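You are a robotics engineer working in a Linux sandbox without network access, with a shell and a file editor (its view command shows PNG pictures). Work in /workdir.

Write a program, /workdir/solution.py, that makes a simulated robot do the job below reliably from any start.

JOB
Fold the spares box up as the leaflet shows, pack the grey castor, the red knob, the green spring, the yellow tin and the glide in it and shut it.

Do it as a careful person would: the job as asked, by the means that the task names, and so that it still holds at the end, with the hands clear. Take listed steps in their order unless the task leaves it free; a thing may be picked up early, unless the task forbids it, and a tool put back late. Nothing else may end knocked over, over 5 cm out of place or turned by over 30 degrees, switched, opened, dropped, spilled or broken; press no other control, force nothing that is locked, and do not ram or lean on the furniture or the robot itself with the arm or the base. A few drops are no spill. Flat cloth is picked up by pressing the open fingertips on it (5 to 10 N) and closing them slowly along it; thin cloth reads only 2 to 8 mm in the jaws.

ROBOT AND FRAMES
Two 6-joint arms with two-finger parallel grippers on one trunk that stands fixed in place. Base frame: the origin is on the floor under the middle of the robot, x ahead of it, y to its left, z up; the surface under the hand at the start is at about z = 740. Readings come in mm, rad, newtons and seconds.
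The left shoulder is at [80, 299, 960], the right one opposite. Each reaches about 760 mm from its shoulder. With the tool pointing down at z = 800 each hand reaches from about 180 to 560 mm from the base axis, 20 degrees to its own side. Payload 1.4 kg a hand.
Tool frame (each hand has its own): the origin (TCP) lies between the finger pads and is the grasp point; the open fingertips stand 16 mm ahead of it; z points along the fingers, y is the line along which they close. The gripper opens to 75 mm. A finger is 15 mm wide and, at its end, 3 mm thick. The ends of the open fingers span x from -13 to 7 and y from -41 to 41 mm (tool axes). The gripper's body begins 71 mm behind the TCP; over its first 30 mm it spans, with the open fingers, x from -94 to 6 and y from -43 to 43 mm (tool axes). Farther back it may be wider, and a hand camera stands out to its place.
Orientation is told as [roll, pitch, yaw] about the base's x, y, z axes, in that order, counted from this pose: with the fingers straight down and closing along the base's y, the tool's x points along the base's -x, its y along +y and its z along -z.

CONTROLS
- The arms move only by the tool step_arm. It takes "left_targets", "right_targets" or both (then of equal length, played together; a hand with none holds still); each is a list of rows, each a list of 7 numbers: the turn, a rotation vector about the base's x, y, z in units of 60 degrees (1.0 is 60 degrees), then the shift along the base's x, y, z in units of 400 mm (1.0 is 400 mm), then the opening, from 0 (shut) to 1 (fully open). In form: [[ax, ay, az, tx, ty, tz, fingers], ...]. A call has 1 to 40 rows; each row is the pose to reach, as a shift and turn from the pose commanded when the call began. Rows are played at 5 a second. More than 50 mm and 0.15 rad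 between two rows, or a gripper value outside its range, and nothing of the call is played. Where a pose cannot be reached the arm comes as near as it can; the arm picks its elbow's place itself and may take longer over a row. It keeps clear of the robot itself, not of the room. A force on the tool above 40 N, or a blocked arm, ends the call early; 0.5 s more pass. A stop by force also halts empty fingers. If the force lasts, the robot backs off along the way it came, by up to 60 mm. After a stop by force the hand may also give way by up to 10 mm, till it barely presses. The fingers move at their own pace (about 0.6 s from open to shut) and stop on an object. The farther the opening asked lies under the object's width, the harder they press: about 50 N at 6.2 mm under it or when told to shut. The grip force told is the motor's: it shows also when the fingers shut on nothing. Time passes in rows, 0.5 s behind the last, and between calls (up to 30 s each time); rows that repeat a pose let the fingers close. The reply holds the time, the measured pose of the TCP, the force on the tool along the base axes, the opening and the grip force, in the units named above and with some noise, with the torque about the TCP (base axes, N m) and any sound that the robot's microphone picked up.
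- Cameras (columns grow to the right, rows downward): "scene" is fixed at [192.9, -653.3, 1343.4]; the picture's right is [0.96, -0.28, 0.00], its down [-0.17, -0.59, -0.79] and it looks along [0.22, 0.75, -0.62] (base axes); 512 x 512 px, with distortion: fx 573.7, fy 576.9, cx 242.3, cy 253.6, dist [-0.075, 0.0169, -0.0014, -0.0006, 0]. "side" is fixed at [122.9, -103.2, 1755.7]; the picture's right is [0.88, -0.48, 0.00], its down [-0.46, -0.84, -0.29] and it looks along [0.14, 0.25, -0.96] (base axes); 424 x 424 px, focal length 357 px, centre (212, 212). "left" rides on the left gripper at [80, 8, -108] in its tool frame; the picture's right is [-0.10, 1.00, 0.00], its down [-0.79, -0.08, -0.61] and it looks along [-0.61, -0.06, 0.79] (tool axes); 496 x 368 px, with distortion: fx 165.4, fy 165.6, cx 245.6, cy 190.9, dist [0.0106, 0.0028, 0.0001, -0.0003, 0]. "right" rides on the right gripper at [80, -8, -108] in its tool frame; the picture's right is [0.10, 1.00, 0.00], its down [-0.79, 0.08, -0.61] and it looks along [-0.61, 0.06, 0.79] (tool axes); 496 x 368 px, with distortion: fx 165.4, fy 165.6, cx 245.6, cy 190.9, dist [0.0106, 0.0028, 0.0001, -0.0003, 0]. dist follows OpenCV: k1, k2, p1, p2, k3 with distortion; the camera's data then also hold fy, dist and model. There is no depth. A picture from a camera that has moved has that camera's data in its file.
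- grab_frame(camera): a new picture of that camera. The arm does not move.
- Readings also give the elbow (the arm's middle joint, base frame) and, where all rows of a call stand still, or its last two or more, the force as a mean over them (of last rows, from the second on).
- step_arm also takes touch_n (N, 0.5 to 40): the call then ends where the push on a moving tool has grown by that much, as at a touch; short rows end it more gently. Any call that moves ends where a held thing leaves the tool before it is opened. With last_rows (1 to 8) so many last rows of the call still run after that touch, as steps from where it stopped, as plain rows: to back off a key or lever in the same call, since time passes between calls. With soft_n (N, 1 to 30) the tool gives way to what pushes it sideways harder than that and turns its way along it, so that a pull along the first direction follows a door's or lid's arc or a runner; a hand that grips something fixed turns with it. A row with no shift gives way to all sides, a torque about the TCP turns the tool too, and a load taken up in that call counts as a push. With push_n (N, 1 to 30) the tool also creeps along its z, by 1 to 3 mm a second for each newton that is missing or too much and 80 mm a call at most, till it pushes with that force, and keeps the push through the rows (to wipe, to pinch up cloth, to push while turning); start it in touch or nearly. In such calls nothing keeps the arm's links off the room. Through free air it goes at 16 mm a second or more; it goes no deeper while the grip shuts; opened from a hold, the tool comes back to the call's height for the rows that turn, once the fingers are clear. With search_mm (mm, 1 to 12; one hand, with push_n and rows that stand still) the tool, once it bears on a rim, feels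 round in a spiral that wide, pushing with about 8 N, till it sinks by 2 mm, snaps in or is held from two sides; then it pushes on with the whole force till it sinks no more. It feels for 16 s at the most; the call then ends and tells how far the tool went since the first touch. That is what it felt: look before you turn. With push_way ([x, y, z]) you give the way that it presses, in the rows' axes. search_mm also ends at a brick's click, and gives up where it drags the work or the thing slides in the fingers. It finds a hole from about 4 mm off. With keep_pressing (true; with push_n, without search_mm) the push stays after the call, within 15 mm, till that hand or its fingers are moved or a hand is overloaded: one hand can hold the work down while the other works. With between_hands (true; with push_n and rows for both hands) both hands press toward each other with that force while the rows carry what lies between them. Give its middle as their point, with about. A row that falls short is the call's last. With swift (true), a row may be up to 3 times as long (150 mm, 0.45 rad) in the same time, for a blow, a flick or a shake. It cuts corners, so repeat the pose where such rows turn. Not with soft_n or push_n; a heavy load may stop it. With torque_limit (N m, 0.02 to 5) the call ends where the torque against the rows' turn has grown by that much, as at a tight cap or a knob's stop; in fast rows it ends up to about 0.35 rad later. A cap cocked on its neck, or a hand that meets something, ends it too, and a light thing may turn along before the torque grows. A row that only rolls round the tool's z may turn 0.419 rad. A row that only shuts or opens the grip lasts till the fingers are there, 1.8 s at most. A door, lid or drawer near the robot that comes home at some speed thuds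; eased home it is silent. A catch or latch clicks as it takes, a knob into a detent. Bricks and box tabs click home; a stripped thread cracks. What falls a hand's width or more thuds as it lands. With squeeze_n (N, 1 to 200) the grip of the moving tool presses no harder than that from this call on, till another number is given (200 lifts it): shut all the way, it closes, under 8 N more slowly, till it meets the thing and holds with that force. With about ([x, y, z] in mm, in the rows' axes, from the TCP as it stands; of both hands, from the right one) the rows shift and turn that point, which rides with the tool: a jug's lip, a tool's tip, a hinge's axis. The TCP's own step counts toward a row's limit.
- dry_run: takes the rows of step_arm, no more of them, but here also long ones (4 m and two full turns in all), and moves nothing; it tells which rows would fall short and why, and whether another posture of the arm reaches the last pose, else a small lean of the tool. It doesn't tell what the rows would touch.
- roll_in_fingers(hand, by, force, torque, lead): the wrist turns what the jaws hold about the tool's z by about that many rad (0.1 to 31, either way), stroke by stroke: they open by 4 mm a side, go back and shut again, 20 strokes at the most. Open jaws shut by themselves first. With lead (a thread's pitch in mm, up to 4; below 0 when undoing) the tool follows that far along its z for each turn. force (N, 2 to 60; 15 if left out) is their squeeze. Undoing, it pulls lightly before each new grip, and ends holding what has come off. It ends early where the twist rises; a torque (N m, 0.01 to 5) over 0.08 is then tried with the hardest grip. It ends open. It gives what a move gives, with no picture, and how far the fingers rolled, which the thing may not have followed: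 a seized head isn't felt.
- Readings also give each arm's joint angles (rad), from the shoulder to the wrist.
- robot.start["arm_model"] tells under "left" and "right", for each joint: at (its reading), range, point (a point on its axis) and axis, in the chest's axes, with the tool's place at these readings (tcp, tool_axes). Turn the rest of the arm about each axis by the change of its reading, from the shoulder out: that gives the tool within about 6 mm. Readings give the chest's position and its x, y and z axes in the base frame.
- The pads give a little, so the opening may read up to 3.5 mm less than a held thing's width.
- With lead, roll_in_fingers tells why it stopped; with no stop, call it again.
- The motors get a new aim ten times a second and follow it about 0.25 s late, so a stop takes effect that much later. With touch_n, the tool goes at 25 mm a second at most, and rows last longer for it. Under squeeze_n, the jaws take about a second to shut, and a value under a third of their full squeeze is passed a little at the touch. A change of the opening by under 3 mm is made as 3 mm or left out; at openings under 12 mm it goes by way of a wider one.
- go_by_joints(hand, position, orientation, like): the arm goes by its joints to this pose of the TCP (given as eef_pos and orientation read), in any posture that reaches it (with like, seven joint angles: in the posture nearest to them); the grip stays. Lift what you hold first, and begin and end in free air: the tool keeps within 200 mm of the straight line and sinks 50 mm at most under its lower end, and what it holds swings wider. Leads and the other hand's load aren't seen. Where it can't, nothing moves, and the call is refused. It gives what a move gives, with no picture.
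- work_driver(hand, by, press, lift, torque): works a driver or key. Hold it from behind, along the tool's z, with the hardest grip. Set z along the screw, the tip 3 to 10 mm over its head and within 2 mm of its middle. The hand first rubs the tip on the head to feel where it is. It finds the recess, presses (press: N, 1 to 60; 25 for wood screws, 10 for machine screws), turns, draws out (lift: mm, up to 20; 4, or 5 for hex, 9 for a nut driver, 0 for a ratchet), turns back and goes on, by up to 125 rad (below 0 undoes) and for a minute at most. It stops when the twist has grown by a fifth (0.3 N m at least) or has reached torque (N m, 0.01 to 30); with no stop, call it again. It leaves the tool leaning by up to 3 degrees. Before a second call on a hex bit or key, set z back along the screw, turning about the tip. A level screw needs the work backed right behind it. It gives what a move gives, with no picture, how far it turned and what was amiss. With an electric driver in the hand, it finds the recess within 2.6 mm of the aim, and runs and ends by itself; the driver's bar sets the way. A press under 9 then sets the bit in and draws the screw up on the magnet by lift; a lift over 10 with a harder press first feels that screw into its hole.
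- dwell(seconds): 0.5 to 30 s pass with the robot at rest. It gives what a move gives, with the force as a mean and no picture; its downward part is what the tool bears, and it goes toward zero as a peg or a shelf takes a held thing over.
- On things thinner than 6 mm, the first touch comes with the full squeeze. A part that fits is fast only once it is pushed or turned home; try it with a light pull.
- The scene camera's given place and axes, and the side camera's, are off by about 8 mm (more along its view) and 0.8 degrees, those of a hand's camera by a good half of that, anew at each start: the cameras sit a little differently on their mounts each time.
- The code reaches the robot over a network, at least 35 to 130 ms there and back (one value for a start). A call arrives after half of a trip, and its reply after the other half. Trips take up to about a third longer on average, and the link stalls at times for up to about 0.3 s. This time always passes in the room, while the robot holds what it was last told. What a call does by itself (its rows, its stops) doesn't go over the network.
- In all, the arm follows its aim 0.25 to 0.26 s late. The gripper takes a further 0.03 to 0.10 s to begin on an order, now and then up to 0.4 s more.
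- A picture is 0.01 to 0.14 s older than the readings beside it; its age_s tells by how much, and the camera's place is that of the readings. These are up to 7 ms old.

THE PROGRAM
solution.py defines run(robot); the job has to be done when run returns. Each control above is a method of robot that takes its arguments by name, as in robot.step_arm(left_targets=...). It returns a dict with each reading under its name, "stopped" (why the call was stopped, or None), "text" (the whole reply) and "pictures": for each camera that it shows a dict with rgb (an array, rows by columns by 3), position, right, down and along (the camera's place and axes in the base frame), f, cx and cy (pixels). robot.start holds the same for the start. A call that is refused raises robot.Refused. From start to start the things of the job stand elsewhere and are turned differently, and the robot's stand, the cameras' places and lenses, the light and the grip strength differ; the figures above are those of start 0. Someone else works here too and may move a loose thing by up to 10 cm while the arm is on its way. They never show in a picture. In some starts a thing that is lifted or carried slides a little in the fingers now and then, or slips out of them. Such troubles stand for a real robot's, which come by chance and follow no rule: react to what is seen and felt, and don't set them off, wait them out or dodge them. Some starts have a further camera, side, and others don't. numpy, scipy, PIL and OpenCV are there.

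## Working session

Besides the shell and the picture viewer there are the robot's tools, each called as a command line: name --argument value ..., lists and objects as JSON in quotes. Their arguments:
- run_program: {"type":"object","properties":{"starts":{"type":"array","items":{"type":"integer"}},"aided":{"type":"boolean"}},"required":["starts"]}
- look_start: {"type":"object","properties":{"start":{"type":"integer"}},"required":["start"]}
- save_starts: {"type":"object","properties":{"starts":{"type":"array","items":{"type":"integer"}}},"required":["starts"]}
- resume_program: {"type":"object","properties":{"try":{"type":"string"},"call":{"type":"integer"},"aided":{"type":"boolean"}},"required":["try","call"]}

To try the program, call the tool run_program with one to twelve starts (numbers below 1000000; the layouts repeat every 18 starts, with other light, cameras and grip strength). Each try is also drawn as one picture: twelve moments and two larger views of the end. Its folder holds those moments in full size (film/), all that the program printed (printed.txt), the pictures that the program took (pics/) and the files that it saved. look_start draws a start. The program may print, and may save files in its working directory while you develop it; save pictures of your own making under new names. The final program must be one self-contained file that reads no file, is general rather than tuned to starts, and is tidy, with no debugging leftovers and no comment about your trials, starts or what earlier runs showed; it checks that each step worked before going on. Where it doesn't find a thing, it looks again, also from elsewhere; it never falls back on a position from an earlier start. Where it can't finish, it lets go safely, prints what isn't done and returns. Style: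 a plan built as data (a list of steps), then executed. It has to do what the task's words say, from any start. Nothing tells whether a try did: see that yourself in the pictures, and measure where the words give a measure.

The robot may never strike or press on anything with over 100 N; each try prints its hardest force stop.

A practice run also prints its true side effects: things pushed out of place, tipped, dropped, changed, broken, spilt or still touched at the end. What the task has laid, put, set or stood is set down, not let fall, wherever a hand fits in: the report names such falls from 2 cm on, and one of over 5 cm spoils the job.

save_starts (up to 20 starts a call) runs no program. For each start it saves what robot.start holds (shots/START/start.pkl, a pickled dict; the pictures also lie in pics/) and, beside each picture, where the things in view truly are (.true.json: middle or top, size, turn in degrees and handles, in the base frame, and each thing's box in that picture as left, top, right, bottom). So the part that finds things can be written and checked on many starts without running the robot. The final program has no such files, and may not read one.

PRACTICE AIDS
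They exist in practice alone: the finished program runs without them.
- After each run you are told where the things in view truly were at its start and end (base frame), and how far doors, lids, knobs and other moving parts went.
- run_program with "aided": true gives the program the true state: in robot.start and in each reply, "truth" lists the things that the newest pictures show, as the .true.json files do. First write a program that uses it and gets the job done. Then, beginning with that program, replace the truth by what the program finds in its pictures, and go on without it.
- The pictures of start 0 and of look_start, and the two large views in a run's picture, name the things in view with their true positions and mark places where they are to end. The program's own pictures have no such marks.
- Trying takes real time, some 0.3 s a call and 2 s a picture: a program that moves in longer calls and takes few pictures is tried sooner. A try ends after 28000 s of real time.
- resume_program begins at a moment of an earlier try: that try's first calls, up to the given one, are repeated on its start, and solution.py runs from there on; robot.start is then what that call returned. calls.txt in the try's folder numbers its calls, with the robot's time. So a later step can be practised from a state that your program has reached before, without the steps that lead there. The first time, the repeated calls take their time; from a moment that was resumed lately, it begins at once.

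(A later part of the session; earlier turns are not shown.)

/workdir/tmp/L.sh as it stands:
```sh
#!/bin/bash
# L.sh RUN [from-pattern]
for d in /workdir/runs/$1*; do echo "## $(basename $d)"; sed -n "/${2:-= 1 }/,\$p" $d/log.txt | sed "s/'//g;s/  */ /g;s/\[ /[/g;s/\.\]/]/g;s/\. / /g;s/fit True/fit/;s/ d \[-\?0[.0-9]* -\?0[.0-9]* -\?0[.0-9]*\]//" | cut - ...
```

```bash
cd /workdir; cat src/e_find.py
```

```text
from d_plan import *
# ---------------------------------------------------------------- finding things on the table

CELL = 2.0
TABLE_TOP = np.stack(np.meshgrid(np.arange(80, 860, CELL), np.arange(-640, 640, CELL), indexing='ij'), -1)
PAD = np.array([-1, 0, 7.0])
TABLE_GREY, CARD_BROWN = (1, 1, 1), (1.2, 0.98, 0.74)
LEAFLET_HALF, LEAFLET_LEAN = 210, rad(30)
LEAFLET = np.array([[-np.cos(LEAFLET_LEAN), 0, np.sin(LEAFLET_LEAN), 0], [1, 0, 0, 200], [0, 0, 1, 270],
                    [0, 1, 0, LEAFLET_HALF], [0, -1, 0, LEAFLET_HALF]])


def square(half, cell):
    return np.stack(np.meshgrid(*[np.arange(-(half // cell), half // cell + 1) * cell] * 2, indexing='ij'), -1)


def plan_view(lens, places, height):
    """The picture as it falls on these places of a level plane over the table, and how well each is seen."""
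    points = apply(inverse(lens.pose), vec(places[..., 0], places[..., 1], TABLE + height))
    return sample(lens.image, lens.pixels(points)), lens.shows(points, 2) * (300 / np.linalg.norm(points, axis=-1)) ** 6


def overview(lenses, height):
    """The table from above, put together from several pictures, and where it was seen."""
    views = [plan_view(lens, TABLE_TOP, height) for lens in lenses]
    total = sum(weight for _, weight in views)
    return np.float32(sum(rgb * weight[..., None] for rgb, weight in views) / (total[..., None] + 1e-12)), total > 0


def paint(canvas, cell, points, eye, height, colour):
    """Fill the outline of a convex body as it falls, seen from `eye`, on a plan view centred on the origin."""
    fallen = eye + (points - eye) * (eye[2] - height) / np.maximum(eye[2] - points[:, 2:], 20)
    cv2.fillConvexPoly(canvas, cv2.convexHull(np.int32(8 * (fallen[:, 1::-1] / cell + len(canvas) // 2))), colour, shift=3)


def best_match(pairs, turns):
    """Where, and how turned, patterns gather most from their views of the table: the share and (x, y, turn)."""
    best = -np.inf, None
    for angle in turns:
        score = 0
        for evidence, pattern in pairs:
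            M = cv2.getRotationMatrix2D((len(pattern) // 2,) * 2, np.degrees(angle), 1)
            score += cv2.filter2D(np.float32(evidence[::2, ::2]), -1, cv2.warpAffine(pattern, M, pattern.shape),
                                  borderType=cv2.BORDER_CONSTANT) / abs(pattern).sum() / len(pairs)
        if score.max() > best[0]:
            best = score.max(), np.r_[TABLE_TOP[::2, ::2].reshape(-1, 2)[score.argmax()], angle]
    return best


def card_evidence(rgb, seen):
    return np.clip((0.12 - abs(warmth(rgb) - 0.25)) / 0.04, -1, 1) * (seen > 0)


def card_mask(eye, folds, cell):
    """Where the card falls on the table, seen from a point in the box frame."""
    card = np.zeros((2 * int(380 // cell) + 1,) * 2, np.float32)
    for name, frame in panel_frames(folds).items():
        paint(card, cell, apply(frame, vec(*PANELS[name].corners.T, 0)), eye, 2, 1)
    return card


def card_pattern(eye, folds):
    """The card (1) and the table round it (-1)."""
    card = card_mask(eye, folds, 2 * CELL)
    return 2 * card - cv2.dilate(card, np.ones((15, 15)))


def find_leaflet(lenses):
    """The pose of the middle of the leaflet's foot, a bright edge of known length, or None."""
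    rgb, seen = overview(lenses, 0)
    light = cv2.blur(rgb[..., 1] + rgb[..., 2] / 2, (3, 3))
    step = np.roll(light, -2, 0) / (np.roll(light, 2, 0) + 1)
    evidence = np.clip((step - 1.15) / 0.2, 0, 1) * np.roll(seen & (warmth(rgb) < 0.14), 3, 0)
    x, y = np.moveaxis(abs(square(LEAFLET_HALF + 60, 2 * CELL)), -1, 0)
    share, found = best_match([(evidence, np.float32((x < 1) * np.where(y < LEAFLET_HALF, 1, -1)))], rad(np.arange(-40, 41)))
    return flat_pose(*found) if share > 0.4 else None


def rings(*sizes):
    """Points of level circles, each given by its radius and height."""
    angles = rad(np.arange(0, 360, 18))
    return np.vstack([vec(r * np.cos(angles), r * np.sin(angles), z) for r, z in sizes])


def rod(radius, start, stop, y, z):
    return rings((radius, start), (radius, stop))[:, ::-1] + [0, y, z]


def tones(rgb):
    """Brightness and two hues, on scales where shade only adds a constant."""
    r, g, b = np.moveaxis(np.log(rgb + 0.06), -1, 0)
    return np.float32(np.stack([(r + g + b) / 3, 1.5 * (r - g), g - b], -1))


@dataclass
class Spare:
    """A part to be packed: its coloured convex pieces, painted in this order, and where it lies."""
    pieces: list
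    balls: list               # (x, y, radius) of upright cylinders that hold it
    grip_height: float
    width: float
    period: float = 0.0       # the turn in degrees after which it looks the same; 0 if it is round
    grips: tuple = ()         # the hand's yaws on it that give a good hold, if it is not round
    pose: np.ndarray = None
    relayed: bool = False     # whether it was brought nearer for packing

    def __post_init__(self):
        self.grips = (*self.grips, *np.add(self.grips, 180))
        self.balls = np.array(self.balls, float)
        self.top = max(points[:, 2].max() for points, _ in self.pieces)

    def grasp(self, yaw, lean):
        return place(spin(2, rad(yaw)) @ hand(0, lean), self.grip_height * UP, PAD)

    def distance(self, points):
        x, y, z = beyond(points, moved(np.eye(3, 4), self.pose))
        beside = np.min([np.sqrt((x - a) ** 2 + (y - b) ** 2) - radius for a, b, radius in self.balls], 0)
        return np.sqrt(np.maximum(beside, 0) ** 2 + np.maximum(z - self.top, 0) ** 2)

    def match(self, lens, near, reach, floor=0.0, cell=1.25):
        """How well, and at which pose, the part fits a picture within `reach` of a place."""
        places = near + square(reach + 55, cell)
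        rgb, seen = plan_view(lens, places, floor + 20)
        if not seen.any():
            return 0.0, None
        ground = np.median(rgb[seen > 0], 0)
        view = tones(np.where(seen[..., None] > 0, rgb, ground) / ground[1])
        eye, best = lens.pose[:3, 3] - [*near, TABLE + floor], (0.0, None)
        for yaw in rad(np.arange(0, self.period, 10) if self.period else [0]):
            canvas = np.zeros(square(55, cell).shape[:2] + (3,), np.float32)
            for points, colour in self.pieces:
                paint(canvas, cell, points @ spin(2, yaw).T, eye, 20, colour)
            body = canvas[..., 0] > 0
            canvas[~body] = CARD_BROWN if floor else TABLE_GREY
            mask = cv2.dilate(np.uint8(body), cv2.getStructuringElement(cv2.MORPH_ELLIPSE, (int(16 / cell) | 1,) * 2))
            score = cv2.matchTemplate(view, cv2.blur(tones(canvas), (3, 3)), cv2.TM_CCOEFF_NORMED, mask=mask)
            score[~(abs(score) <= 1)] = 0
            if score.max() > best[0]:
                i, j = np.array(np.unravel_index(score.argmax(), score.shape)) + len(canvas) // 2
                best = score.max(), shift(0, 0, floor) @ flat_pose(*places[i, j], yaw)
        return best


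def make_spares():
    dark, metal = (0.36, 0.36, 0.38), (1.15, 1.1, 0.95)
    return {'grey castor': Spare([(rings((20.5, 0), (20.5, 40)), (0.8, 0.8, 0.8)), (rod(6.5, -5, 29, 15.5, 20), dark),
                                  (rod(5, 29, 50, 15.5, 20), metal), (rings((20, 40)), (1.15, 1.15, 1.15)),
                                  (rings((14, 40)), (0.4, 0.4, 0.42))],
                                 [(0, 1, 22), (24, 15.5, 8), (43, 15.5, 7)], 18, 44, 360, (-20, 0, 20, 40, 60)),
            'red knob': Spare([(rings((21.5, 0), (21.5, 32)), (1.4, 0.38, 0.33))], [(0, 0, 22)], 16, 43),
            'green spring': Spare([(rod(13.5, -18, 18, 0, 13.5), (0.3, 0.66, 0.34))], [(-7, 0, 16), (7, 0, 16)], 13, 27, 180, (-20, 0, 20)),
            'yellow tin': Spare([(rings((23.5, 0), (23.5, 22)), (1.45, 1.1, 0.3))], [(0, 0, 24)], 12, 47),
            'glide': Spare([(rings((21, 0), (21, 6), (8, 17)), dark), (rings((5, 18), (5, 40)), metal)], [(0, 0, 21)], 30, 10)}


def blobs(lenses, count=14):
    """The places on the table that stand out most, in colour or darkness, from all that lies round them."""
    rgb, seen = overview(lenses, 20)
    view = tones(rgb / np.median(rgb[seen]))
    middle = cv2.blur(view, (13, 13))
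    around = [np.roll(middle, np.int32(np.round(22 * vec(np.cos(a), np.sin(a), 0)[:2])), (0, 1)) for a in rad(np.arange(0, 360, 30))]
    contrast = np.percentile(np.linalg.norm(middle - around, axis=-1), 20, axis=0) * cv2.erode(np.uint8(seen), np.ones((15, 15)))
    peaks = contrast * (contrast == cv2.dilate(contrast, np.ones((21, 21))))
    return TABLE_TOP.reshape(-1, 2)[np.argsort(-peaks.ravel())[:count]]


def best_lens(lenses, near):
    return max(lenses, key=lambda lens: np.percentile(plan_view(lens, near + square(35, 7), 20)[1], 5))


class Finder(Hands):
    """Looking at the table."""

    FIRST_VIEWS = [((295, 300, 930), 0, 0), ((400, 200, 1020), -10, 14), ((380, 170, 960), -65, 0)]
    MORE_VIEWS = [((430, 370, 990), 0, 20), ((270, 430, 930), 45, 0), ((310, 130, 960), -20, 0)]
    CLOSE_VIEWS = [((350, 150, 880), 0, 0), ((320, 170, 840), -50, 0), ((340, 180, 825), 10, 20)]

    def views(self, views):
        """Pictures by both hands; a view is the left fingertips' place, yaw and lean, mirrored for the right."""
        lenses = []
        for point, yaw, lean in views:
            goals = {arm: place(hand(yaw * arm.side, lean), np.multiply(point, [1, arm.side, 1])) for arm in self.arms}
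            ready = [arm for arm in self.arms if self.margins(self.shapes(arm, arm.joints(goals[arm]), OPEN)).min() > 0.8]
            for arm in 2 * sorted(ready, key=lambda arm: arm.side * arm.plan[1, 3]):
                if gap(arm.plan, goals[arm])[0] > 15 or arm.opening < OPEN:
                    self.travel(arm, goals[arm], OPEN).wait(2)
                    self.play()
            lenses += map(self.picture, ready)
        return lenses

    def place_leaflet(self):
        """Find the leaflet in the first pictures, with the cameras as they are now calibrated."""
        for lens in self.first_lenses:
            lens.pose = self.belief.camera(lens, self.belief.x)
        leaflet = find_leaflet(self.first_lenses)
        self.obstacles = [] if leaflet is None else [moved(LEAFLET, leaflet)]

    def find_blank(self, lenses):
        flat = card_pattern(1e4 * UP, {})
        share, found = best_match([(card_evidence(*overview(lenses, 2)), flat)], rad(np.arange(-180, 180, 4)))
        self.belief.expect(Belief.PLACE, found, [15, 15, 0.06])
        self.belief.expect_folds(dict.fromkeys(CREASES, 0), 0.3)
        return share > 0.35 and self.fit(lenses)

    def find_spares(self, lenses, names):
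        """Give each of these spares the place where it fits best; returns those that were not found."""
        fits = []
        for near in blobs(lenses):
            if all(solid_distance(vec(*near, TABLE + 10), planes) > 0 for planes in self.obstacles):
                lens, floor = best_lens(lenses, near), 2 * HALF * self.on_card(near)
                fits += [(*spare.match(lens, near, 16, floor), name) for name, spare in self.spares.items()]
        found = {}
        for score, pose, name in sorted(fits, key=lambda fit: -fit[0]):
            if score > 0.6 and name not in found and all(gap(pose, other)[0] > 25 for other in found.values()):
                found[name] = pose
        for name in set(names) & set(found):
            self.spares[name].pose = found[name]
        return [name for name in names if name not in found]

    def on_card(self, point):
        local = apply(inverse(self.belief.box()), vec(*point, TABLE))
        return any(card_distance(local, name, frame) < 2 and frame[2, 2] > 0.9
                   for name, frame in panel_frames(self.belief.folds()).items())

    def survey(self):
        """Find the blank, the leaflet and the spares, and calibrate both arms on the blank's outline."""
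        self.spares, self.obstacles, lenses = make_spares(), [], self.views(self.FIRST_VIEWS)
        if not self.find_blank(lenses):
            lenses += self.views(self.MORE_VIEWS)
            if not self.find_blank(lenses):
                raise Trouble('the blank was not found')
        outline = apply(self.belief.box(), edge_points(panel_frames({})))
        self.first_edge, self.middle = outline[:, 0].min(), outline[:, 1].mean()
        self.first_lenses = lenses
        self.place_leaflet()
        for lens in self.views(self.CLOSE_VIEWS):
            self.fit([lens])
        self.place_leaflet()
        self.seek(list(self.spares), lenses)

    def seek(self, names, lenses):
        if self.find_spares(lenses, names):
            more = self.views(self.MORE_VIEWS)
            self.fit(more)
            if missing := self.find_spares(lenses + more, names):
                raise Trouble('not found: ' + ', '.join(missing))

    def likeliest(self, lenses, guesses):
        """Of these guesses at some creases and the present belief, the one that best explains where card is seen."""
        box, places, folds = self.belief.box(), square(380, CELL), self.belief.folds()
        places = apply(box, vec(places[..., 0], places[..., 1], 0))[..., :2]
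        guesses = [{name: folds[name] for name in guesses[0]}, *guesses]
        scores = 15.0 * (np.arange(len(guesses)) == 0)
        for lens in lenses:
            evidence = card_evidence(*plan_view(lens, places, 2))
            eye = apply(inverse(box), lens.pose[:3, 3])
            scores += [np.sum(evidence * card_mask(eye, folds | guess, CELL)) for guess in guesses]
        return guesses[scores.argmax()]

    def telling_views(self, arm, creases):
        """Poses of a hand, first those from which the card's outline tells most about these creases."""
        box, folds = self.belief.box(), self.belief.folds()
        x, y, z, yaw = grid(range(-160, 161, 80), range(-160, 321, 80), (120, 190), range(-135, 181, 45)).T
        poses = box @ place(hand(yaw), vec(x, y, z))
        poses = poses[(joint_room(arm.joints(poses)) > 0.15) & (poses[:, 1, 3] * arm.side > -120)]
        poses = poses[self.margins(self.shapes(arm, arm.joints(poses), 0)).min(1) > 2.5]
        frames, lens, worth = panel_frames(folds), self.sights[arm], []
        points = np.array([edge_points(panel_frames(folds | bent)) for bent in ({}, *[{c: folds[c] + 1} for c in creases])])
        for pose in poses:
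            V = inverse(pose @ MOUNT[arm.name]) @ box
            index, pixels, normals = silhouette(lens, {name: V @ T for name, T in frames.items()}, 3)
            motion = np.sum((lens.pixels(apply(V, points[1:, index])) - pixels) * normals, -1)
            worth.append(np.log(len(index) + 1) + np.sum(np.log(abs(motion).sum(1) + 0.5) / np.arange(1, len(creases) + 1)))
        return poses[np.argsort(worth)[::-1]]

    def view_box(self, creases):
        """A telling picture by each hand, while the other keeps out of the way."""
        lenses = []
        for arm in sorted(self.arms, key=lambda arm: arm.side * arm.plan[1, 3]):
            self.park(self.other(arm))
            for pose in self.telling_views(arm, creases)[:1]:
                self.travel(arm, pose, 0).wait(2)
                self.play()
                lenses.append(self.picture(arm))
        return lenses

    def inspect(self, doubts=()):
        """Look at the box with both hands: where it lies now, and which guess of each list of doubts holds."""
        prior = self.belief
        for least in (0.6, 0.45):
            lenses = self.view_box([name for guesses in doubts for name in guesses[0]]) if least > 0.5 else self.views(self.FIRST_VIEWS)
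            fits = []
            for lost in (False, True):
                self.belief = copy.deepcopy(prior)
                if lost:
                    self.find_box(lenses)
                for guesses in doubts * min(len(doubts), 2):
                    self.belief.expect_folds(self.likeliest(lenses, guesses), 4)
                fits.append(self.belief.fitted(lenses))
                if fits[-1][0] > 0.75:
                    break
            self.belief = prior
            if self.adopt(lenses, *max(fits, key=lambda fit: fit[0]), least):
                return
        raise Trouble('the box does not look as it should')

    def find_box(self, lenses):
        for spread in (40, 8):
            to_box = inverse(self.belief.box())
            pairs = [(card_evidence(*plan_view(lens, TABLE_TOP, 2)),
                      card_pattern(apply(to_box, lens.pose[:3, 3]), self.belief.folds())) for lens in lenses]
            _, found = best_match(pairs, self.belief.x[2] + rad(np.linspace(-spread, spread, 17)))
            self.belief.expect(Belief.PLACE, found, [7, 7, 0.04])
```

```bash
cd /workdir; cat src/c_sight.py; cat dev/harness.py
```

```text
from b_arm import *
# ---------------------------------------------------------------- seeing the card

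MOUNT = {'left': rigid(turn([-0.4967, -0.5469, 1.6024]), [79.8, 7.7, -107.7]),
         'right': rigid(turn([-0.5342, -0.4843, 1.4156]), [79.8, -7.7, -107.7])}
OPEN_TIPS = np.array([[6, -40, 16.5], [6, 40, 16.5]])


class Lens:
    """A picture with its camera model."""

    def __init__(self, picture, gains, arm):
        self.arm, self.bent, self.hidden = arm, None, None
        self.image = (picture['rgb'] * gains).astype(np.float32)
        self.size = np.array(self.image.shape[1::-1])
        self.focal = np.array([picture['f'], picture.get('fy', picture['f'])])
        self.centre = np.array([picture['cx'], picture['cy']])
        self.dist = np.array(picture.get('dist', np.zeros(5)), float)
        U, _, V = np.linalg.svd(np.c_[picture['right'], picture['down'], picture['along']])
        self.pose = rigid(U @ V, picture['position'])

    def warp(self, n):
        x, y = n[..., 0], n[..., 1]
        r = np.minimum(x * x + y * y, 6.0)
        k1, k2, p1, p2, k3 = self.dist
        gain = 1 + r * (k1 + r * (k2 + r * k3))
        return np.stack([x * gain + 2 * p1 * x * y + p2 * (r + 2 * x * x),
                         y * gain + p1 * (r + 2 * y * y) + 2 * p2 * x * y], -1)

    def pixels(self, points):
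        return self.warp(points[..., :2] / np.maximum(points[..., 2:], 1.0)) * self.focal + self.centre

    def rays(self, pixels):
        n = warped = (np.asarray(pixels, float) - self.centre) / self.focal
        for _ in range(5):
            n = n + warped - self.warp(n)
        return vec(n[..., 0], n[..., 1], 1)

    def shows(self, points, border=6):
        pixels = self.pixels(points)
        inside = (pixels > border).all(-1) & (pixels < self.size - 1 - border).all(-1)
        return (points[..., 2] > 25) & inside & (sample(self.hidden, pixels) < 0.01)

    def hide(self, centres, radii, solid):
        """Mark the part of the picture that these spheres and this convex solid cover."""
        pixels = np.stack(np.meshgrid(*[np.arange(1.5, n, 4) for n in self.size]), -1)
        rays, centres = self.rays(pixels).reshape(-1, 3), apply(inverse(self.pose), centres)
        distance = np.linalg.norm(centres, axis=1)
        radii, apart = radii + 2 + 0.03 * distance, distance > radii + 32
        covered = rays @ centres[apart].T > np.outer(np.linalg.norm(rays, axis=1), np.sqrt((distance ** 2 - radii ** 2)[apart]))
        covered = covered.any(1) | (hit(moved(solid, inverse(self.pose)), rays) < np.inf)
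        self.hidden = cv2.resize(np.float32(covered.reshape(pixels.shape[:2])), tuple(self.size))


def white_balance(picture):
    """Gains that take out a hand camera's colour cast, judged by the gripper's grey body."""
    grey = picture['rgb'][290:360, 200:300].mean((0, 1))
    return np.array([1.035, 1.02, 0.965]) * grey.mean() / grey


def sample(image, pixels):
    flat = pixels.astype(np.float32).reshape(len(pixels), -1, 2)
    values = cv2.remap(image, flat[..., 0], flat[..., 1], cv2.INTER_LINEAR, borderMode=cv2.BORDER_REPLICATE)
    return values.reshape(pixels.shape[:-1] + image.shape[2:])


def warmth(rgb):
    return (rgb[..., 0] - rgb[..., 2]) / (rgb[..., 0] + rgb[..., 2] + 10)


def hit(planes, rays):
    """Depth at which rays from the origin enter a convex solid."""
    slope = planes[:, :3] @ rays.T
    t = planes[:, 3:] / np.where(abs(slope) < 1e-9, 1e-9, slope)
    enter, leave = np.where(slope < 0, t, -np.inf).max(0), np.where(slope >= 0, t, np.inf).min(0)
    return np.where((enter < leave) & (enter > 0), enter, np.inf)


def cast(frames, rays):
    """Depth of the first panel on each ray; frames map the panels to the camera."""
    return np.min([hit(moved(PANELS[name].planes, T), rays) for name, T in frames.items()], 0)


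EDGE_POINTS = np.vstack([panel.edge_points for panel in PANELS.values()])
EDGE_OWNER = np.repeat(np.arange(len(PANELS)), [len(panel.edge_points) for panel in PANELS.values()])


def edge_points(frames, index=slice(None), ahead=0.0):
    T = np.array(list(frames.values()))[EDGE_OWNER[index]]
    return apply(T, EDGE_POINTS[index, :3] + ahead * EDGE_POINTS[index, 3:])


def silhouette(lens, frames, every=1):
    """The edge points on the card's outline in a picture: their numbers, pixels and outward normals."""
    points = edge_points(frames)
    pixels = lens.pixels(points)
    along = lens.pixels(edge_points(frames, ahead=1.0)) - pixels
    length = np.hypot(*along.T)
    index = np.flatnonzero(lens.shows(points) & (length * points[:, 2] / lens.focal[0] > 0.25))[::every]
    pixels, normals = pixels[index], along[index, ::-1] * [1, -1] / length[index, None]
    card = np.array([cast(frames, lens.rays(pixels + normals * k)) < np.inf for k in (-5, -2.5, -0.15, 0.15, 2.5, 5)])
    outward, inward = card[:3].all(0) & ~card[3:].any(0), card[3:].all(0) & ~card[:3].any(0)
    normals[inward] *= -1
    keep = outward | inward
    return index[keep], pixels[keep], normals[keep]


def find_edges(image, pixels, normals, span):
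    """How far along each normal the card ends against the table, and whether it was seen to."""
    span = span[:, None]
    reach = np.ceil(span.max())
    k = np.arange(-reach - 3, reach + 4.0)
    lines = pixels[:, None] + normals[:, None] * k[:, None]
    colour = np.mean([sample(image, lines + normals[:, None, ::-1] * [-j, j]) for j in (-1.2, 0, 1.2)], 0)
    u = colour[..., 0] - colour[..., 2]
    fall = (u[:, :-4] + 1.5 * u[:, 1:-3] - 1.5 * u[:, 3:-1] - u[:, 4:]) / 2.5
    inner, outer, here, k = colour[:, :-6], colour[:, 6:], fall[:, 1:-1], k[3:-3]
    good = ((here >= fall[:, :-2]) & (here > fall[:, 2:]) & (here > 12) & (abs(k) <= span) & (warmth(inner) > 0.09)
            & (warmth(outer) < np.minimum(warmth(inner) - 0.12, 0.08)))
    score = good * np.minimum(here, 45) * np.exp(-0.7 * (k / span) ** 2)
    best = score.argmax(1)
    a, b, c = (fall[np.arange(len(pixels)), best + j] for j in range(3))
    return k[best] + np.clip(0.5 * (a - c) / np.minimum(a - 2 * b + c, -1e-6), -0.5, 0.5), score.max(1) > 0


def find_fingertip(grey, pixel, r=14):
    """The pixel of the dark fingertip near this one, if it stands against an even background."""
    u, v = pixel.astype(int)
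    patch = grey[v - r:v + r + 8, u - r:u + r + 1]
    light, dark = np.median(patch[:r // 2]), np.percentile(patch[-8:], 15)
    if light < 1.5 * dark + 10:
        return None
    count, labels = cv2.connectedComponents((patch < (light + dark) / 2).astype(np.uint8))
    finger = (labels == np.bincount(labels[-1], minlength=count)[1:].argmax() + 1).astype(np.uint8)
    top = np.flatnonzero(finger.any(1))[0]
    near = cv2.dilate(finger, np.ones((5, 5)))
    ring = (cv2.dilate(near, np.ones((5, 5))) > near)[:top + 8]
    core = cv2.erode(finger, np.ones((3, 3)))[top + 4:top + 9] > 0
    if not 4 < top < len(patch) - 9 or not core.any():
        return None
    around = patch[:top + 8][ring]
    light = np.median(around)
    if around.std() > 0.08 * light:
        return None
    cover = np.clip((light - patch) / (light - np.median(patch[top + 4:top + 9][core])), 0, 1) * near
    widths = cover.sum(1)
    row = np.interp(2.0, np.maximum.accumulate(widths[:top + 6]), np.arange(top + 6))
    middles = cover @ np.arange(2 * r + 1) / np.maximum(widths, 1e-6)
    return np.array([u - r + np.interp(row + np.arange(2, 6), np.arange(len(patch)), middles).mean(), v - r + row])


def slopes(function, x, index):
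    """Jacobian of a function with respect to some entries of x."""
    value = function(x)
    J = np.zeros((len(value), len(x)))
    for i in index:
        J[:, i] = (function(x + 1e-5 * (np.arange(len(x)) == i)) - value) / 1e-5
    return J


class Belief:
    """Kalman filter for the box's place, its creases, both arms' calibration and one picture's jitter."""

    PLACE = np.arange(3)
    FOLDS = np.arange(3, 3 + len(CREASES))
    ARM = {'left': FOLDS[-1] + 1 + np.arange(18), 'right': FOLDS[-1] + 19 + np.arange(18)}
    JITTER = FOLDS[-1] + 37 + np.arange(6)

    def __init__(self):
        self.x = np.zeros(self.JITTER[-1] + 1)
        self.P = np.eye(len(self.x)) * 0.2 ** 2
        for index in self.ARM.values():
            self.expect(index, [0, -0.011, 0.012] + [0] * 11 + [-2, 0, -0.014, 0],
                        [0.01, 0.012, 0.015, 0.035, 0.03, 0.05, 4, 4, 5] + [0.008] * 3 + [5, 5, 5, 0.008, 0.008, 0.003])

    def box(self, x=None):
        return flat_pose(*(self.x if x is None else x)[self.PLACE])

    def folds(self, x=None):
        return dict(zip(CREASES, (self.x if x is None else x)[self.FOLDS]))

    def expect(self, index, value, deviation):
        self.x[index] = value
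        self.P[index, :] = self.P[:, index] = 0
        self.P[index, index] = np.square(deviation)

    def expect_folds(self, folds, deviation):
        self.expect(self.FOLDS[[CREASES.index(name) for name in folds]], list(folds.values()), deviation)

    def loosen(self, mm):
        """Allow for the box having been nudged, and its bent creases with it."""
        bent = self.FOLDS[abs(self.x[self.FOLDS]) > 3]
        self.P[self.PLACE, self.PLACE] += np.square([mm, mm, mm / 120])
        self.P[bent, bent] = np.maximum(self.P[bent, bent], min(0.4 * mm, 4) ** 2)

    def camera(self, lens, x):
        arm, calibration = lens.arm, x[self.ARM[lens.arm.name]]
        return arm.pose(calibration, lens.bent) @ MOUNT[arm.name] @ nudge(calibration[6:12]) @ nudge(x[self.JITTER])

    def see_fingertips(self, lens):
        index = self.ARM[lens.arm.name][6:12]
        for tip in OPEN_TIPS:
            def pixel(x):
                return lens.pixels(apply(inverse(MOUNT[lens.arm.name] @ nudge(x[index])), tip))

            seen = find_fingertip(lens.image.mean(2), pixel(0 * self.x))
            if seen is None:
                continue
            J, error = slopes(pixel, self.x, index), seen - pixel(self.x)
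            S = J @ self.P @ J.T + 0.25 * np.eye(2)
            if error @ np.linalg.solve(S, error) < 14:
                gain = self.P @ J.T @ np.linalg.inv(S)
                self.x, self.P = self.x + gain @ error, self.P - gain @ S @ gain.T

    def see_card(self, lens):
        """Fit the card's outline to a picture; returns the share of it that was found, and the camera's pose."""
        self.expect(self.JITTER, 0, [0.7] * 3 + [0.002] * 3)
        x, C, W, share = self.x.copy(), self.P, np.linalg.inv(self.P), 0.8

        def view(x):
            return inverse(self.camera(lens, x)) @ self.box(x)

        for round_ in range(7):
            V, frames = view(x), panel_frames(self.folds(x))
            index, pixels, normals = silhouette(lens, {name: V @ T for name, T in frames.items()})
            if len(index) < 8:
                break

            def across(V, points):
                return np.sum(lens.pixels(apply(V, points)) * normals, 1)

            points = edge_points(frames, index)
            J = (slopes(lambda x: across(view(x), points), x, np.r_[self.PLACE, self.ARM[lens.arm.name], self.JITTER])
                 + slopes(lambda x: across(V, edge_points(panel_frames(self.folds(x)), index)), x, self.FOLDS))
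            doubt = np.maximum(np.sum(J @ self.P * J, 1) * 0.36 ** round_, np.sum(J @ C * J, 1))
            span = np.clip(2.5 * np.sqrt(doubt), 3, 28)
            offset, found = find_edges(lens.image, pixels, normals, span)
            J, offset, span, change = J[found], offset[found], span[found], np.zeros(len(x))
            for k in (2, 3, 5):
                scale = np.maximum(span / k, 0.6)
                weight = 0.2 / scale ** 2 / (1 + ((offset - J @ change) / scale) ** 2) ** 1.5
                H = W + J.T @ (J * weight[:, None])
                change = np.linalg.solve(H, J.T @ (weight * offset) - W @ (x - self.x))
            x, C = x + change, np.linalg.inv(H)
            tolerance = np.maximum(1.2, 1.8 * lens.focal[0] / apply(V, points[found])[:, 2])
            share = (np.sum(abs(offset - J @ change) < tolerance) + 8) / (len(index) + 10)
        self.x, self.P, pose = x, (C + C.T) / 2, self.camera(lens, x)
        self.x[self.JITTER] = 0
        return share, pose

    def fitted(self, lenses):
        """A copy fitted to these pictures, loosened first if that helps: the share found, the copy, the cameras' poses."""
        fits = []
        for slack in (0, 8):
            belief = copy.deepcopy(self)
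            belief.loosen(slack)
            shares, poses = zip(*map(belief.see_card, lenses))
            fits.append(((np.mean(shares) + min(shares)) / 2 - slack / 120, belief, poses))
            if fits[-1][0] > 0.75:
                break
        return max(fits, key=lambda fit: fit[0])
import sys; sys.path.insert(0,'/workdir/src')
import pickle,glob,time,os,traceback
from h_job import *
np.set_printoptions(precision=1,suppress=True,linewidth=160)
def draw(lens,frames,scale=2):
    im=cv2.resize(np.clip(lens.image[...,::-1],0,255).astype('u1'),None,fx=scale,fy=scale,interpolation=cv2.INTER_CUBIC)
    P=edge_points(frames);P=P[P[:,2]>20];P=P[cast(frames,P/P[:,2:])>P[:,2]-1]
    for u in (lens.pixels(P) if len(P) else []): cv2.circle(im,tuple(np.clip(np.round((u+.5)*scale-.5),-9999,9999).astype(int)),1,(255,0,0),-1)
    return im
SHORT=lambda k:k[11:].replace('left ','L').replace('right ','R').replace(' wall','').replace('wall ','').replace('lid ','').replace('front ear','fe').replace('back ear','be')
I=lambda v:np.round(v).astype(int)
yaw_of=lambda T:np.degrees(np.arctan2(T[1,0],T[0,0]))
class DevMixin:
    calls=0;truth={};verbose=True;now=0;echo=False;quiet=False;watch=None;seen={}
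    def log(s,*a):
        if s.quiet: return
        t=' '.join(map(str,(s.calls,*a)))
        if s.echo: print(t)
        if s.echo!='only':
            with open('log.txt','a') as f: f.write(t+'\n')
    def call(s,control,**kw):
        r=getattr(s.robot,control)(**kw);s.calls+=1
        if 'truth' in r and control=='grab_frame':
            s.truth=dict(s.truth,**{t['name']:t for t in r['truth']})
        if control!='grab_frame':
            s.truth={}
            extra=[l for l in r['text'].split('\n') if l and not l.startswith(('time_s','left_','right_','chest','left joints allow','right joints allow','stops so far'))]
            if extra or r['stopped']: s.log('!!',str(r['stopped'])[:90],*([str(extra)[:230]] if not r['stopped'] else [(a,I(r[a+'_force']),np.round(r[a+'_joint angles'],2).tolist()) for a in ('left','right') if a in r['stopped']]))
            s.now=r['time_s']
        return r
    def picture(s,arm):
        lens=super().picture(arm);lens.n=s.calls;return lens
    def adopt(s,lenses,share,belief,poses,least=0.45):
        x0=s.belief.x.copy();ok=super().adopt(lenses,share,belief,poses,least)
        for lens in lenses:
            V=inverse(lens.pose)@s.belief.box()
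            cv2.imwrite(f'v{lens.n:03d}.jpg',draw(lens,{k:V@T for k,T in panel_frames(s.belief.folds()).items()}))
        s.log('  fit',ok,[l.n for l in lenses],'%.2f'%share,'d',(s.belief.x-x0)[:3]*[1,1,57.3]);return ok
    def chosen(s,stroke,hold=None,arms=None):
        t=time.time();c,ch=s.choose(stroke,hold,arms)
        s.log('choose',stroke.moves.__qualname__.split('.')[1],round(c,2),*((ch[0].name,ch[1],ch[2]) if ch else ()),f'{time.time()-t:.1f}s')
        if ch is None: raise NoRoom('no room for the hands')
        return ch
    def plan_carry(s,name,*a):
        t=time.time();c=super().plan_carry(name,*a);s.log('plan_carry',name,c[0].name,c[1],len(c[2].options),f'{time.time()-t:.1f}s');return c
    def route(s,arm,goal,opening):
        t=time.time();r=super().route(arm,goal,opening);t=time.time()-t
        if t>2.5 or r is None or getattr(s,'routes',0): s.log('route',arm.name,r and [(len(l),*I(chain(arm.side,l[-1])[2][:3,3]).tolist()) for l in r],f'{t:.1f}s')
        return r
    def drive(s,*a,**k):
        n=s.calls;r=super().drive(*a,**k);s.log('  drive',round(a[3][0]),'->',round(r),'of',round(a[3][-1]),s.calls-n,'calls');return r
    def telling_views(s,arm,creases):
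        t=time.time();r=super().telling_views(arm,creases);T=inverse(s.belief.box())@r[0];s.log('  view',arm.name,len(r),I(T[:3,3]),round(yaw_of(T@rigid(DOWN))),f'{time.time()-t:.1f}s');return r
    def effort(s,strokes,goal,without=()):
        c=super().effort(strokes,goal,without);s.efforts.append('%.0f,%.0f,%.0f:%.1f%s'%(*goal*[1,1,57.3],c,'*'*len(without)));return c
    def make_room(s,strokes,easy):
        s.efforts=[];t=time.time()
        try: super().make_room(strokes,easy)
        finally: s.log('room',len(s.efforts),*(s.efforts if len(s.efforts)<7 else s.efforts[:3]+s.efforts[-3:]),f'{time.time()-t:.0f}s')
    def pick(s,names,strokes,easy):
        s.efforts=[];t=time.time();n=super().pick(names,strokes,easy);s.log('pick',n,*s.efforts[:4],f'{time.time()-t:.0f}s');return n
    def shift_box(s,way):
        s.log('shift',*[I(w*[1,1,57.3]) for w in way]);super().shift_box(way)
    def slide(s,way):
        s.log('slide');super().slide(way)
    def set_aside(s,name,*a):
        s.log('aside',name);super().set_aside(name,*a)
    def sight(s,arm,name):
        match=Spare.match;sc=[]
        def spy(sp,lens,*a,**k):
            r=match(sp,lens,*a,**k);sc.append('%.2f'%r[0]);cv2.imwrite(f's{lens.n:03d}.jpg',np.clip(lens.image[...,::-1],0,255).astype('u1'));return r
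        Spare.match=spy
        try: d=super().sight(arm,name)
        finally: Spare.match=match;s.log('  score',*sc)
        s.log('  sight',name,'%.1f'%d,s.spare_error(name));return d
    def spare_error(s,name):
        t=s.truth.get(name+' wheels' if 'castor' in name else name);b=s.truth.get('spares box');p=s.spares[name].pose
        if p is None: return 'none'
        o=f'{I(p[:2,3])}/{yaw_of(p):.0f}'
        if t: o+=f" true {I(t['centre'])}"
        if name in s.truth: o+=f"/{(s.truth[name]['yaw']+90):.0f} tilt {s.truth[name]['tilt']}"
        return o
    def inspect(s,guesses=()):
        try: return super().inspect(guesses)
        finally: s.log('B',s.believed());s.log('T',s.true('scene',*['side']*('side' in s.robot.start['pictures'])) if s.aided else '')
    def turn_ear(s,*a):
        super().turn_ear(*a);s.log('B',s.believed());s.log('T',s.true('scene',*['side']*('side' in s.robot.start['pictures']),'left','right') if s.aided else '')
    def check_load(s,arm,name):
        s.log('  load',arm.width);super().check_load(arm,name)
    @property
    def aided(s): return 'truth' in s.robot.start
    def true(s,*cams):
        for c in cams*s.aided: s.call('grab_frame',camera=c)
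        T=dict(s.truth);b=T.get('spares box',{})
        for side in ('left','right'):
            e=T.get(f'spares box {side} front ear',T.get(f'spares box {side} back ear'))
            if b and e and f'spares box {side} side' not in T:
                p=spin(2,-rad(b['yaw']))@(np.array(e['centre'])-b['centre'])
                if abs(e['now'])<5: T[f'spares box {side} side~']={'now':np.degrees(np.arctan2(p[2],abs(p[0])-96.6))}
        return ' '.join(map(str,[*I(b.get('centre',[0,0])[:2]),b.get('yaw'),*(['tilt',b['tilt']] if b.get('tilt') else []),*[f"{SHORT(k)}={t['now']:.0f}" for k,t in sorted(T.items()) if k.startswith('spares') and 'now' in t and abs(t['now'])>=.8]]))
    def believed(s):
        x=s.belief.x;return f'{x[0]:.0f} {x[1]:.0f} {np.degrees(x[2]):.1f} '+' '.join(sorted(f"{SHORT('spares box '+k)}={v:.0f}" for k,v in s.belief.folds().items() if abs(v)>1.8))
    def note(s,what,arm):
        B=s.belief.box()
        s.log(what,I(apply(inverse(B)@arm.pose(),arm.at)),'plan',I(apply(inverse(B)@arm.plan,arm.at)),'w%.1f'%arm.width,I(B[:3,:3].T@arm.push[:3]),'F',I(-B[:3,:3].T@arm.force),s.true(arm.name,'scene') if what[0]=='*' else s.true('scene') if what[0]=='#' else '')
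    def save(s):
        d={k:v for k,v in s.__dict__.items() if k!='robot'};pickle.dump(d,open(f'state{s.calls}.pkl','wb'))
    @classmethod
    def resume(cls,robot,run,call):
        s=cls.__new__(cls);s.__dict__=pickle.load(open(glob.glob(f'/workdir/runs/{run}*/state{call}.pkl')[0],'rb'));s.robot=robot;return s
    def work(s,first=None,last=99,tries=99,limit=999,stop=(0,1)):
        t0=time.time()
        for k in range(getattr(s,'step',0) if first is None else first,min(last+1,len(PLAN))):
            step=PLAN[k];s.step=k;s.save();s.log('=====',k,step.what,'t=%.0f'%s.now,'real=%.0f'%(time.time()-t0))
            for _ in range(min(tries,step.tries)):
                try:
                    if getattr(s,step.action.__name__)(*step.arguments): break
                except Exception as e:
                    s.log('TROUBLE' if isinstance(e,Trouble) else 'CRASH',str(e)[:70],[f'{x.name}:{x.lineno}' for x in traceback.extract_tb(e.__traceback__)][1:6])
                    try: s.recover()
                    except Exception as e: s.log('TROUBLE again',e,[f'{x.name}:{x.lineno}' for x in traceback.extract_tb(e.__traceback__)][1:6])
                if time.time()-t0>limit*60: break
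            else:
                s.log('FAILED');print('failed at',k,step.what)
                if k in stop: break
            if time.time()-t0>limit*60: s.log('TIMEUP');print('time up at',k);break
            if k==0:
                for n in s.spares: s.log(n,s.spare_error(n))
        s.step=k+1;s.save();s.let_go();s.log('END','t=%.0f'%s.now,'real=%.0f'%(time.time()-t0),'cpu=%.0f'%time.process_time(),s.true('scene'))
class Dev(DevMixin,Job): pass
class Fake:
    """offline robot: goes where it is told"""
    class Refused(Exception): pass
    def __init__(s):
        s.start={'pictures':pickle.load(open('/workdir/shots/0/start.pkl','rb'))['pictures']}
        for n,side in (('left',1),('right',-1)):
            s.start.update({n+'_orientation':[0,0,0],n+'_eef_pos':[300,320*side,946],n+'_force':[0,0,0],n+'_width':75})
class Trace:
    """plays a few moves at a time and logs both hands"""
    every=1;tracing=False;cam='scene'
    def follow(s,arm,moves,holder=None):
        if not s.tracing: return super().follow(arm,moves,holder)
        for k in range(0,len(moves),s.every):
            super().follow(arm,moves[k:k+s.every],holder);s.play(**getattr(s,'opts',{}))
            B=s.belief.box();tip=lambda a:apply(inverse(B)@a.pose(),a.at);bead=lambda a:apply(a.foot(a.calibration),arm_beads(a.side,a.bent_joints()+a.calibration[:6],a.width))
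            m=moves[k:k+s.every][-1];o=s.other(arm)
            s.log([round(v) for v in m.folds.values()],I(tip(arm)),I(tip(arm)-apply(inverse(B)@arm.plan,arm.at)),'w%.0f'%arm.width,'F',I(-B[:3,:3].T@arm.force),I(B[:3,:3].T@arm.push[:3]),*(('H',I(tip(o)),I(-B[:3,:3].T@o.force),'g%.0f'%arm_gap(bead(arm),bead(o)[None])[0]) if o.push.any() else ()),s.true(s.cam if s.cam else arm.name).replace('.0',''))
class TDev(Trace,Dev): pass
def brief(f):
    def g(robot):
        try: f(robot)
        except Exception as e:
            print('EXC',repr(e)[:200],[f'{x.name}:{x.lineno}' for x in traceback.extract_tb(e.__traceback__)][1:9])
    return g
```

```bash
cd /workdir; cat tmp/K.sh; ls runs | tail -14; for r in runs/067*; do echo $r; awk '/===== 4/,/===== 5/' $r/log.txt | grep -E "choose rolling| T |hold " | cut -c1-170 | head -5; done
```

```text
#!/bin/bash
# K.sh RUN from to width : key lines
bash /workdir/tmp/L.sh $1 "= $2 " 400 | sed "/===== $3 /q" | grep -v -E '^[0-9]+ (view|fit \[|slide \[.*plan|score|load|plan_c|choose set|room 1 |[0-9]+ s[0-9])' | sed -E 's/ [0-9.]+s$//; s/\[[a-z_]+:[0-9]+,.*\]$//; s/the commanded pose.*//; s/ real=.*//' | cut -c1-${4:-140}
065_start21
066_start21
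067_start36
067_start37
067_start38
067_start39
067_start41
067_start42
067_start43
067_start45
067_start46
067_start49
067_start50
067_start52
runs/067_start36
310 choose rolling_front 1.11 right [0. 1. 0.] [  0.  15.   0.   0. -28.] 0.6s
313 hold [-6 20  6] plan [ 0 15  4] w0.0 [  0   0 -11] F [  1  -3 -17] 
353 T 414 -9 7.0 front=90 inner=89 Lbe=88 Lside=90 Rbe=77 Rside=90 top=90
runs/067_start37
311 choose rolling_front 1.46 right [0. 1. 0.] [-25.  55.  45. -20. -28.] 0.5s
314 hold [-31  58  10] plan [-25  55   8] w0.0 [  0   0 -11] F [  1  -5 -14] 
354 T 398 -85 8.0 front=90 inner=90 Lbe=83 Lside=90 Rbe=88 Rside=90 top=90
runs/067_start38
286 choose rolling_front 1.1 right [0. 1. 0.] [-25.  15.   0.   0. -28.] 0.5s
289 hold [-30  19   6] plan [-25  15   4] w0.0 [  0   0 -11] F [ -1  -3 -16] 
329 T 396 -17 7.0 front=90 inner=88 Lbe=88 Lside=90 Rbe=80 Rside=90 top=91
runs/067_start39
265 choose rolling_front 1.5 right [-20.   1.   0.] [  0.  15.   0.   0. -28.] 0.5s
268 hold [-4 19  6] plan [ 0 15  4] w0.0 [  0   0 -11] F [  1  -3 -17] 
321 T 407 -17 6.0 inner=65 Lbe=88 Lfe=89 Lside=89 Rbe=78
321 choose rolling_front 1.02 right [0. 1. 0.] [  0.  15.   0.   0. -28.] 0.4s
324 hold [-6 19  7] plan [ 0 15  4] w0.0 [  0   0 -11] F [  1  -3 -15] 
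runs/067_start41
306 choose rolling_front 0.99 right [0. 1. 0.] [  0.  15.   0.   0. -28.] 0.6s
309 hold [-5 19  6] plan [ 0 15  4] w0.0 [  0   0 -11] F [  1  -4 -17] 
349 T 394 -7 6.0 front=90 inner=89 Lbe=88 Lfe=90 Lside=90 Rbe=74 Rside=90 top=90
runs/067_start42
360 choose rolling_front 1.16 right [0. 1. 0.] [  0.  15.   0.   0. -28.] 0.6s
363 hold [-4 18  4] plan [ 0 15  4] w0.0 [  0   0 -11] F [ -2  -2 -15] 
403 T 407 -43 -3.0 inner=89 Lbe=88 Lfe=90 Lside=89 Rbe=66 top=90
runs/067_start43
303 choose rolling_front 1.03 right [0. 1. 0.] [  0.  15.   0.   0. -28.] 0.6s
306 hold [-4 18  6] plan [ 0 15  4] w0.0 [  0   0 -11] F [  2  -2 -15] 
358 T 404 -11 0.0 inner=108 Lbe=88 Lfe=90 Lside=89 Rbe=69 top=70
358 choose rolling_front 0.87 right [0. 1. 0.] [  0.  15.   0.   0. -28.] 0.4s
361 hold [-7 18  5] plan [ 0 15  4] w0.0 [  0   0 -11] F [  2  -3 -16] 
runs/067_start45
335 choose rolling_front 0.95 right [0. 1. 0.] [  0.  15.   0.   0. -28.] 0.7s
338 hold [-3 17  5] plan [ 0 15  4] w0.0 [  0   0 -11] F [ -1  -2 -14] 
380 T 414 23 -3.0 inner=89 Lbe=88 Lside=90 Rbe=68 Rside=90 top=90
runs/067_start46
265 choose rolling_front 1.35 right [0. 1. 0.] [  0.  15.   0.   0. -28.] 0.6s
268 hold [-4 18  6] plan [ 0 15  4] w0.0 [  0   0 -11] F [  0  -3 -17] 
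320 T 402 -46 8.0 front=51 inner=65 Lbe=88 Lfe=89 Lside=88 Rbe=69 Rside=88
320 choose rolling_front 1.33 right [0. 1. 0.] [  0.  55. -45.   0. -28.] 0.4s
323 hold [-6 59  7] plan [ 0 55  5] w0.0 [  0   0 -11] F [  2  -3 -16] 
runs/067_start49
291 choose rolling_front 1.36 right [20.  1.  0.] [  0.  15.   0.   0. -28.] 0.6s
294 hold [-4 18  5] plan [ 0 15  4] w0.0 [  0   0 -11] F [  1  -3 -15] 
334 T 405 -18 -5.0 front=90 inner=89 Lbe=88 Lside=90 Rbe=69 Rside=89 top=90
runs/067_start50
282 choose rolling_front 1.36 left [ 0. -1.  0.] [   0.   55. -135.    0.  -28.] 0.5s
285 hold [ 5 61  7] plan [ 0 55  5] w0.0 [  0   0 -11] F [  1  -2 -16] 
325 T 403 60 167.0 front=90 inner=89 Lbe=87 Lside=90 Rbe=88 Rside=90 top=90
runs/067_start52
326 choose rolling_front 1.3 right [20.  1.  0.] [  0.  15.   0.   0. -28.] 0.6s
330 hold [-5 18  5] plan [ 0 15  4] w0.0 [  0   0 -11] F [  1  -4 -14] 
384 T 393 -13 8.0 front=90 inner=107 Lbe=88 Lside=89 Rbe=67 top=70
384 choose rolling_front 0.86 right [0. 1. 0.] [  0.  15.   0.   0. -28.] 0.4s
387 hold [-5 22  5] plan [ 0 15  4] w0.0 [  0   0 -11] F [  2  -5 -19] 
```

```bash
cd /workdir; for r in 42 49; do awk '/===== 4/,/===== 5/' runs/067_start$r/log.txt | cut -c1-200 ; done
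```

```text
360 ===== 4 raise the front and roll the inner wall in till its tabs click t=800 real=1324
360 room 1 406,-42,-3:1.2 1s
360 choose rolling_front 1.16 right [0. 1. 0.] [  0.  15.   0.   0. -28.] 0.6s
362   fit True [362] 0.93 d [-1.7 -0.7  0.3]
363 hold [-4 18  4] plan [ 0 15  4] w0.0 [  0   0 -11] F [ -2  -2 -15] 
366   fit True [366] 0.91 d [ 0.9  1.5 -0.4]
370 *over [ -3 -62  63] plan [  0 -61  63] w52.1 [ 0  0 -4] F [ 1  1 -4] 407 -43 -3.0 front=91 inner=15 Lbe=88 Lfe=95 Lside=87 Rbe=69 Rfe=96 top=70
373 *sunk [ -3 -62  29] plan [  0 -61  39] w52.1 [ 0  0 -7] F [ 0  1 -4] 407 -43 -3.0 front=90 inner=34 Lbe=88 Lfe=92 Lside=90 Rbe=64 Rfe=92 top=95
377 *sunk [ -4 -62   5] plan [  0 -61   6] w36.1 [ 0  0 -8] F [-3 -2 -8] 407 -43 -3.0 front=89 inner=52 Lbe=88 Lfe=90 Lside=90 Rbe=63 Rfe=90 top=96
380 *rolled [ -5 -75   7] plan [  0 -74  15] w8.4 [0 0 0] F [-5 -3  6] 408 -43 -3.0 front=90 inner=110 Lbe=88 Lfe=90 Lside=89 Rbe=63 Rfe=90 top=70
386 *eased [ -4 -75   6] plan [  0 -74   7] w9.1 [  0   0 -11] F [ -2  -2 -13] 407 -43 -3.0 front=90 inner=103 Lbe=88 Lfe=90 Lside=89 Rbe=63 Rfe=90 top=78
389 choose holding 0.0 right [  0. -71.  90.   0.   0.] None 0.1s
392   fit True [392] 0.98 d [-0.6 -1.   0.3]
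393 !! None ['heard: click, click']
395 *pressed [ -4 -72  59] plan [  0 -71  56] w0.0 [  0   0 -19] F [ -1  -2 -22] 407 -43 -3.0 front=90 inner=89 Lbe=88 Lfe=90 Lside=89 Rbe=66 Rfe=90 Rside=89 top=90
396   view right 111 [-160   80  136] 0 0.8s
399   view left 152 [-80  80 136] 0 1.0s
401   fit True [398, 401] 0.98 d [0.2 0.1 0.2]
401 B 405 -42 -2.4 Lbe=91 Lfe=91 Lside=88 Rbe=86 Rfe=86 Rside=89 front=89 inner=90 top=90
403 T 407 -43 -3.0 inner=89 Lbe=88 Lfe=90 Lside=89 Rbe=66 top=90
403 ===== 5 fold the wings up t=872 real=1457
291 ===== 4 raise the front and roll the inner wall in till its tabs click t=623 real=1106
291 room 1 404,-12,-5:1.4 1s
291 choose rolling_front 1.36 right [20.  1.  0.] [  0.  15.   0.   0. -28.] 0.6s
293   fit True [293] 0.94 d [-2.4 -1.6  0.3]
294 hold [-4 18  5] plan [ 0 15  4] w0.0 [  0   0 -11] F [  1  -3 -15] 
297   fit True [297] 0.92 d [ 1.4  2.6 -0. ]
301 *over [ 20 -58  62] plan [ 20 -60  63] w52.0 [ 0  0 -4] F [-1  0 -4] 405 -18 -5.0 front=90 inner=14 Lbe=88 Lfe=90 Lside=90 Rbe=72 Rfe=95 top=73
304 *sunk [ 19 -60  33] plan [ 20 -60  39] w52.0 [ 0  0 -7] F [-1  0 -5] 405 -18 -5.0 front=90 inner=24 Lbe=88 Lfe=90 Lside=90 Rbe=69 Rfe=93 top=98
308 *sunk [ 17 -62   5] plan [ 20 -61   6] w35.3 [ 0  0 -8] F [-3 -2 -9] 405 -18 -5.0 front=90 inner=52 Lbe=88 Lfe=90 Lside=90 Rbe=69 Rfe=90 top=98
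311 *rolled [ 17 -76   6] plan [ 20 -74  15] w8.5 [0 0 0] F [-3 -3  5] 405 -18 -5.0 front=90 inner=110 Lbe=88 Lfe=90 Lside=90 Rbe=69 Rfe=90 top=70
317 *eased [ 17 -75   5] plan [ 20 -74   7] w9.2 [  0   0 -11] F [  1   0 -12] 405 -18 -5.0 front=90 inner=104 Lbe=88 Lfe=90 Lside=90 Rbe=69 Rfe=90 top=77
320 choose holding 0.0 right [  0. -71.  90.   0.   0.] None 0.1s
323   fit True [323] 0.98 d [-1.5 -2.2 -0.1]
324 !! None ['heard: click, click']
326 *pressed [ -3 -71  59] plan [  0 -71  56] w0.0 [  0   0 -19] F [ -1  -1 -22] 405 -18 -5.0 front=90 inner=89 Lbe=88 Lfe=90 Lside=90 Rbe=69 Rfe=90 Rside=89 top=90
327   view right 99 [  0   0 136] 90 0.6s
330   view left 159 [  0  80 136] 0 1.1s
332   fit True [329, 332] 0.97 d [0.  0.8 0.1]
332 B 402 -12 -4.8 Lbe=91 Lfe=91 Lside=91 Rbe=84 Rfe=86 Rside=90 front=89 inner=90 top=90
334 T 405 -18 -5.0 front=90 inner=89 Lbe=88 Lside=90 Rbe=69 Rside=89 top=90
334 ===== 5 fold the wings up t=692 real=1248
```

```bash
cd /workdir; cat tmp/pp.py; ls runs/067_start42/pics | sed -n '1,400p' | awk -F_ '$1>=360 && $1<=381' | grep png | tr '\n' ' '; python3 tmp/pp.py 067_start42:366,369,370,373 700 2
```

```text
# pp.py RUN:call,call+RUN2:.. width cols [crop l,t,r,b]
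import sys,glob,os,cv2,numpy as np
ims=[]
for spec in sys.argv[1].split('+'):
    run,ids=spec.split(':');d=glob.glob(f'/workdir/runs/{run}*')[0]
    grabs=[int(l.split()[0]) for l in open(d+'/calls.txt') if 'grab_frame' in l]
    fs=sorted(glob.glob(d+'/pics/*.png'),key=lambda f:int(os.path.basename(f).split('_')[0]));fs=[f for f in fs if not os.path.basename(f).startswith('000')]
    grabs=grabs[len(grabs)-len(fs):]
    for i in ids.split(','):
        k=int(np.argmin([abs(g-int(i)) for g in grabs]));im=cv2.imread(fs[k])
        if len(sys.argv)>4 and 'scene' in fs[k]:
            l,t,r,b=map(int,sys.argv[4].split(','));im=im[t:b,l:r]
        w=int(sys.argv[2]);h=int(w*.75);sc=min(w/im.shape[1],h/im.shape[0]);im=cv2.resize(im,None,fx=sc,fy=sc,interpolation=cv2.INTER_CUBIC)
        o=np.zeros((h,w,3),'u1');o[:im.shape[0],:im.shape[1]]=im[:h,:w]
        cv2.putText(o,run[-2:]+' '+str(grabs[k]),(5,18),0,.6,(0,0,255),2);ims.append(o)
c=int(sys.argv[3])
while len(ims)%c: ims.append(0*ims[0])
cv2.imwrite('/workdir/tmp/m.jpg',np.vstack([np.hstack(ims[i:i+c]) for i in range(0,len(ims),c)]))
364_scene.png 365_side.png 366_left.png 367_right.png 370_left.png 374_right.png 379_scene.png 380_side.png 381_left.png 
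```

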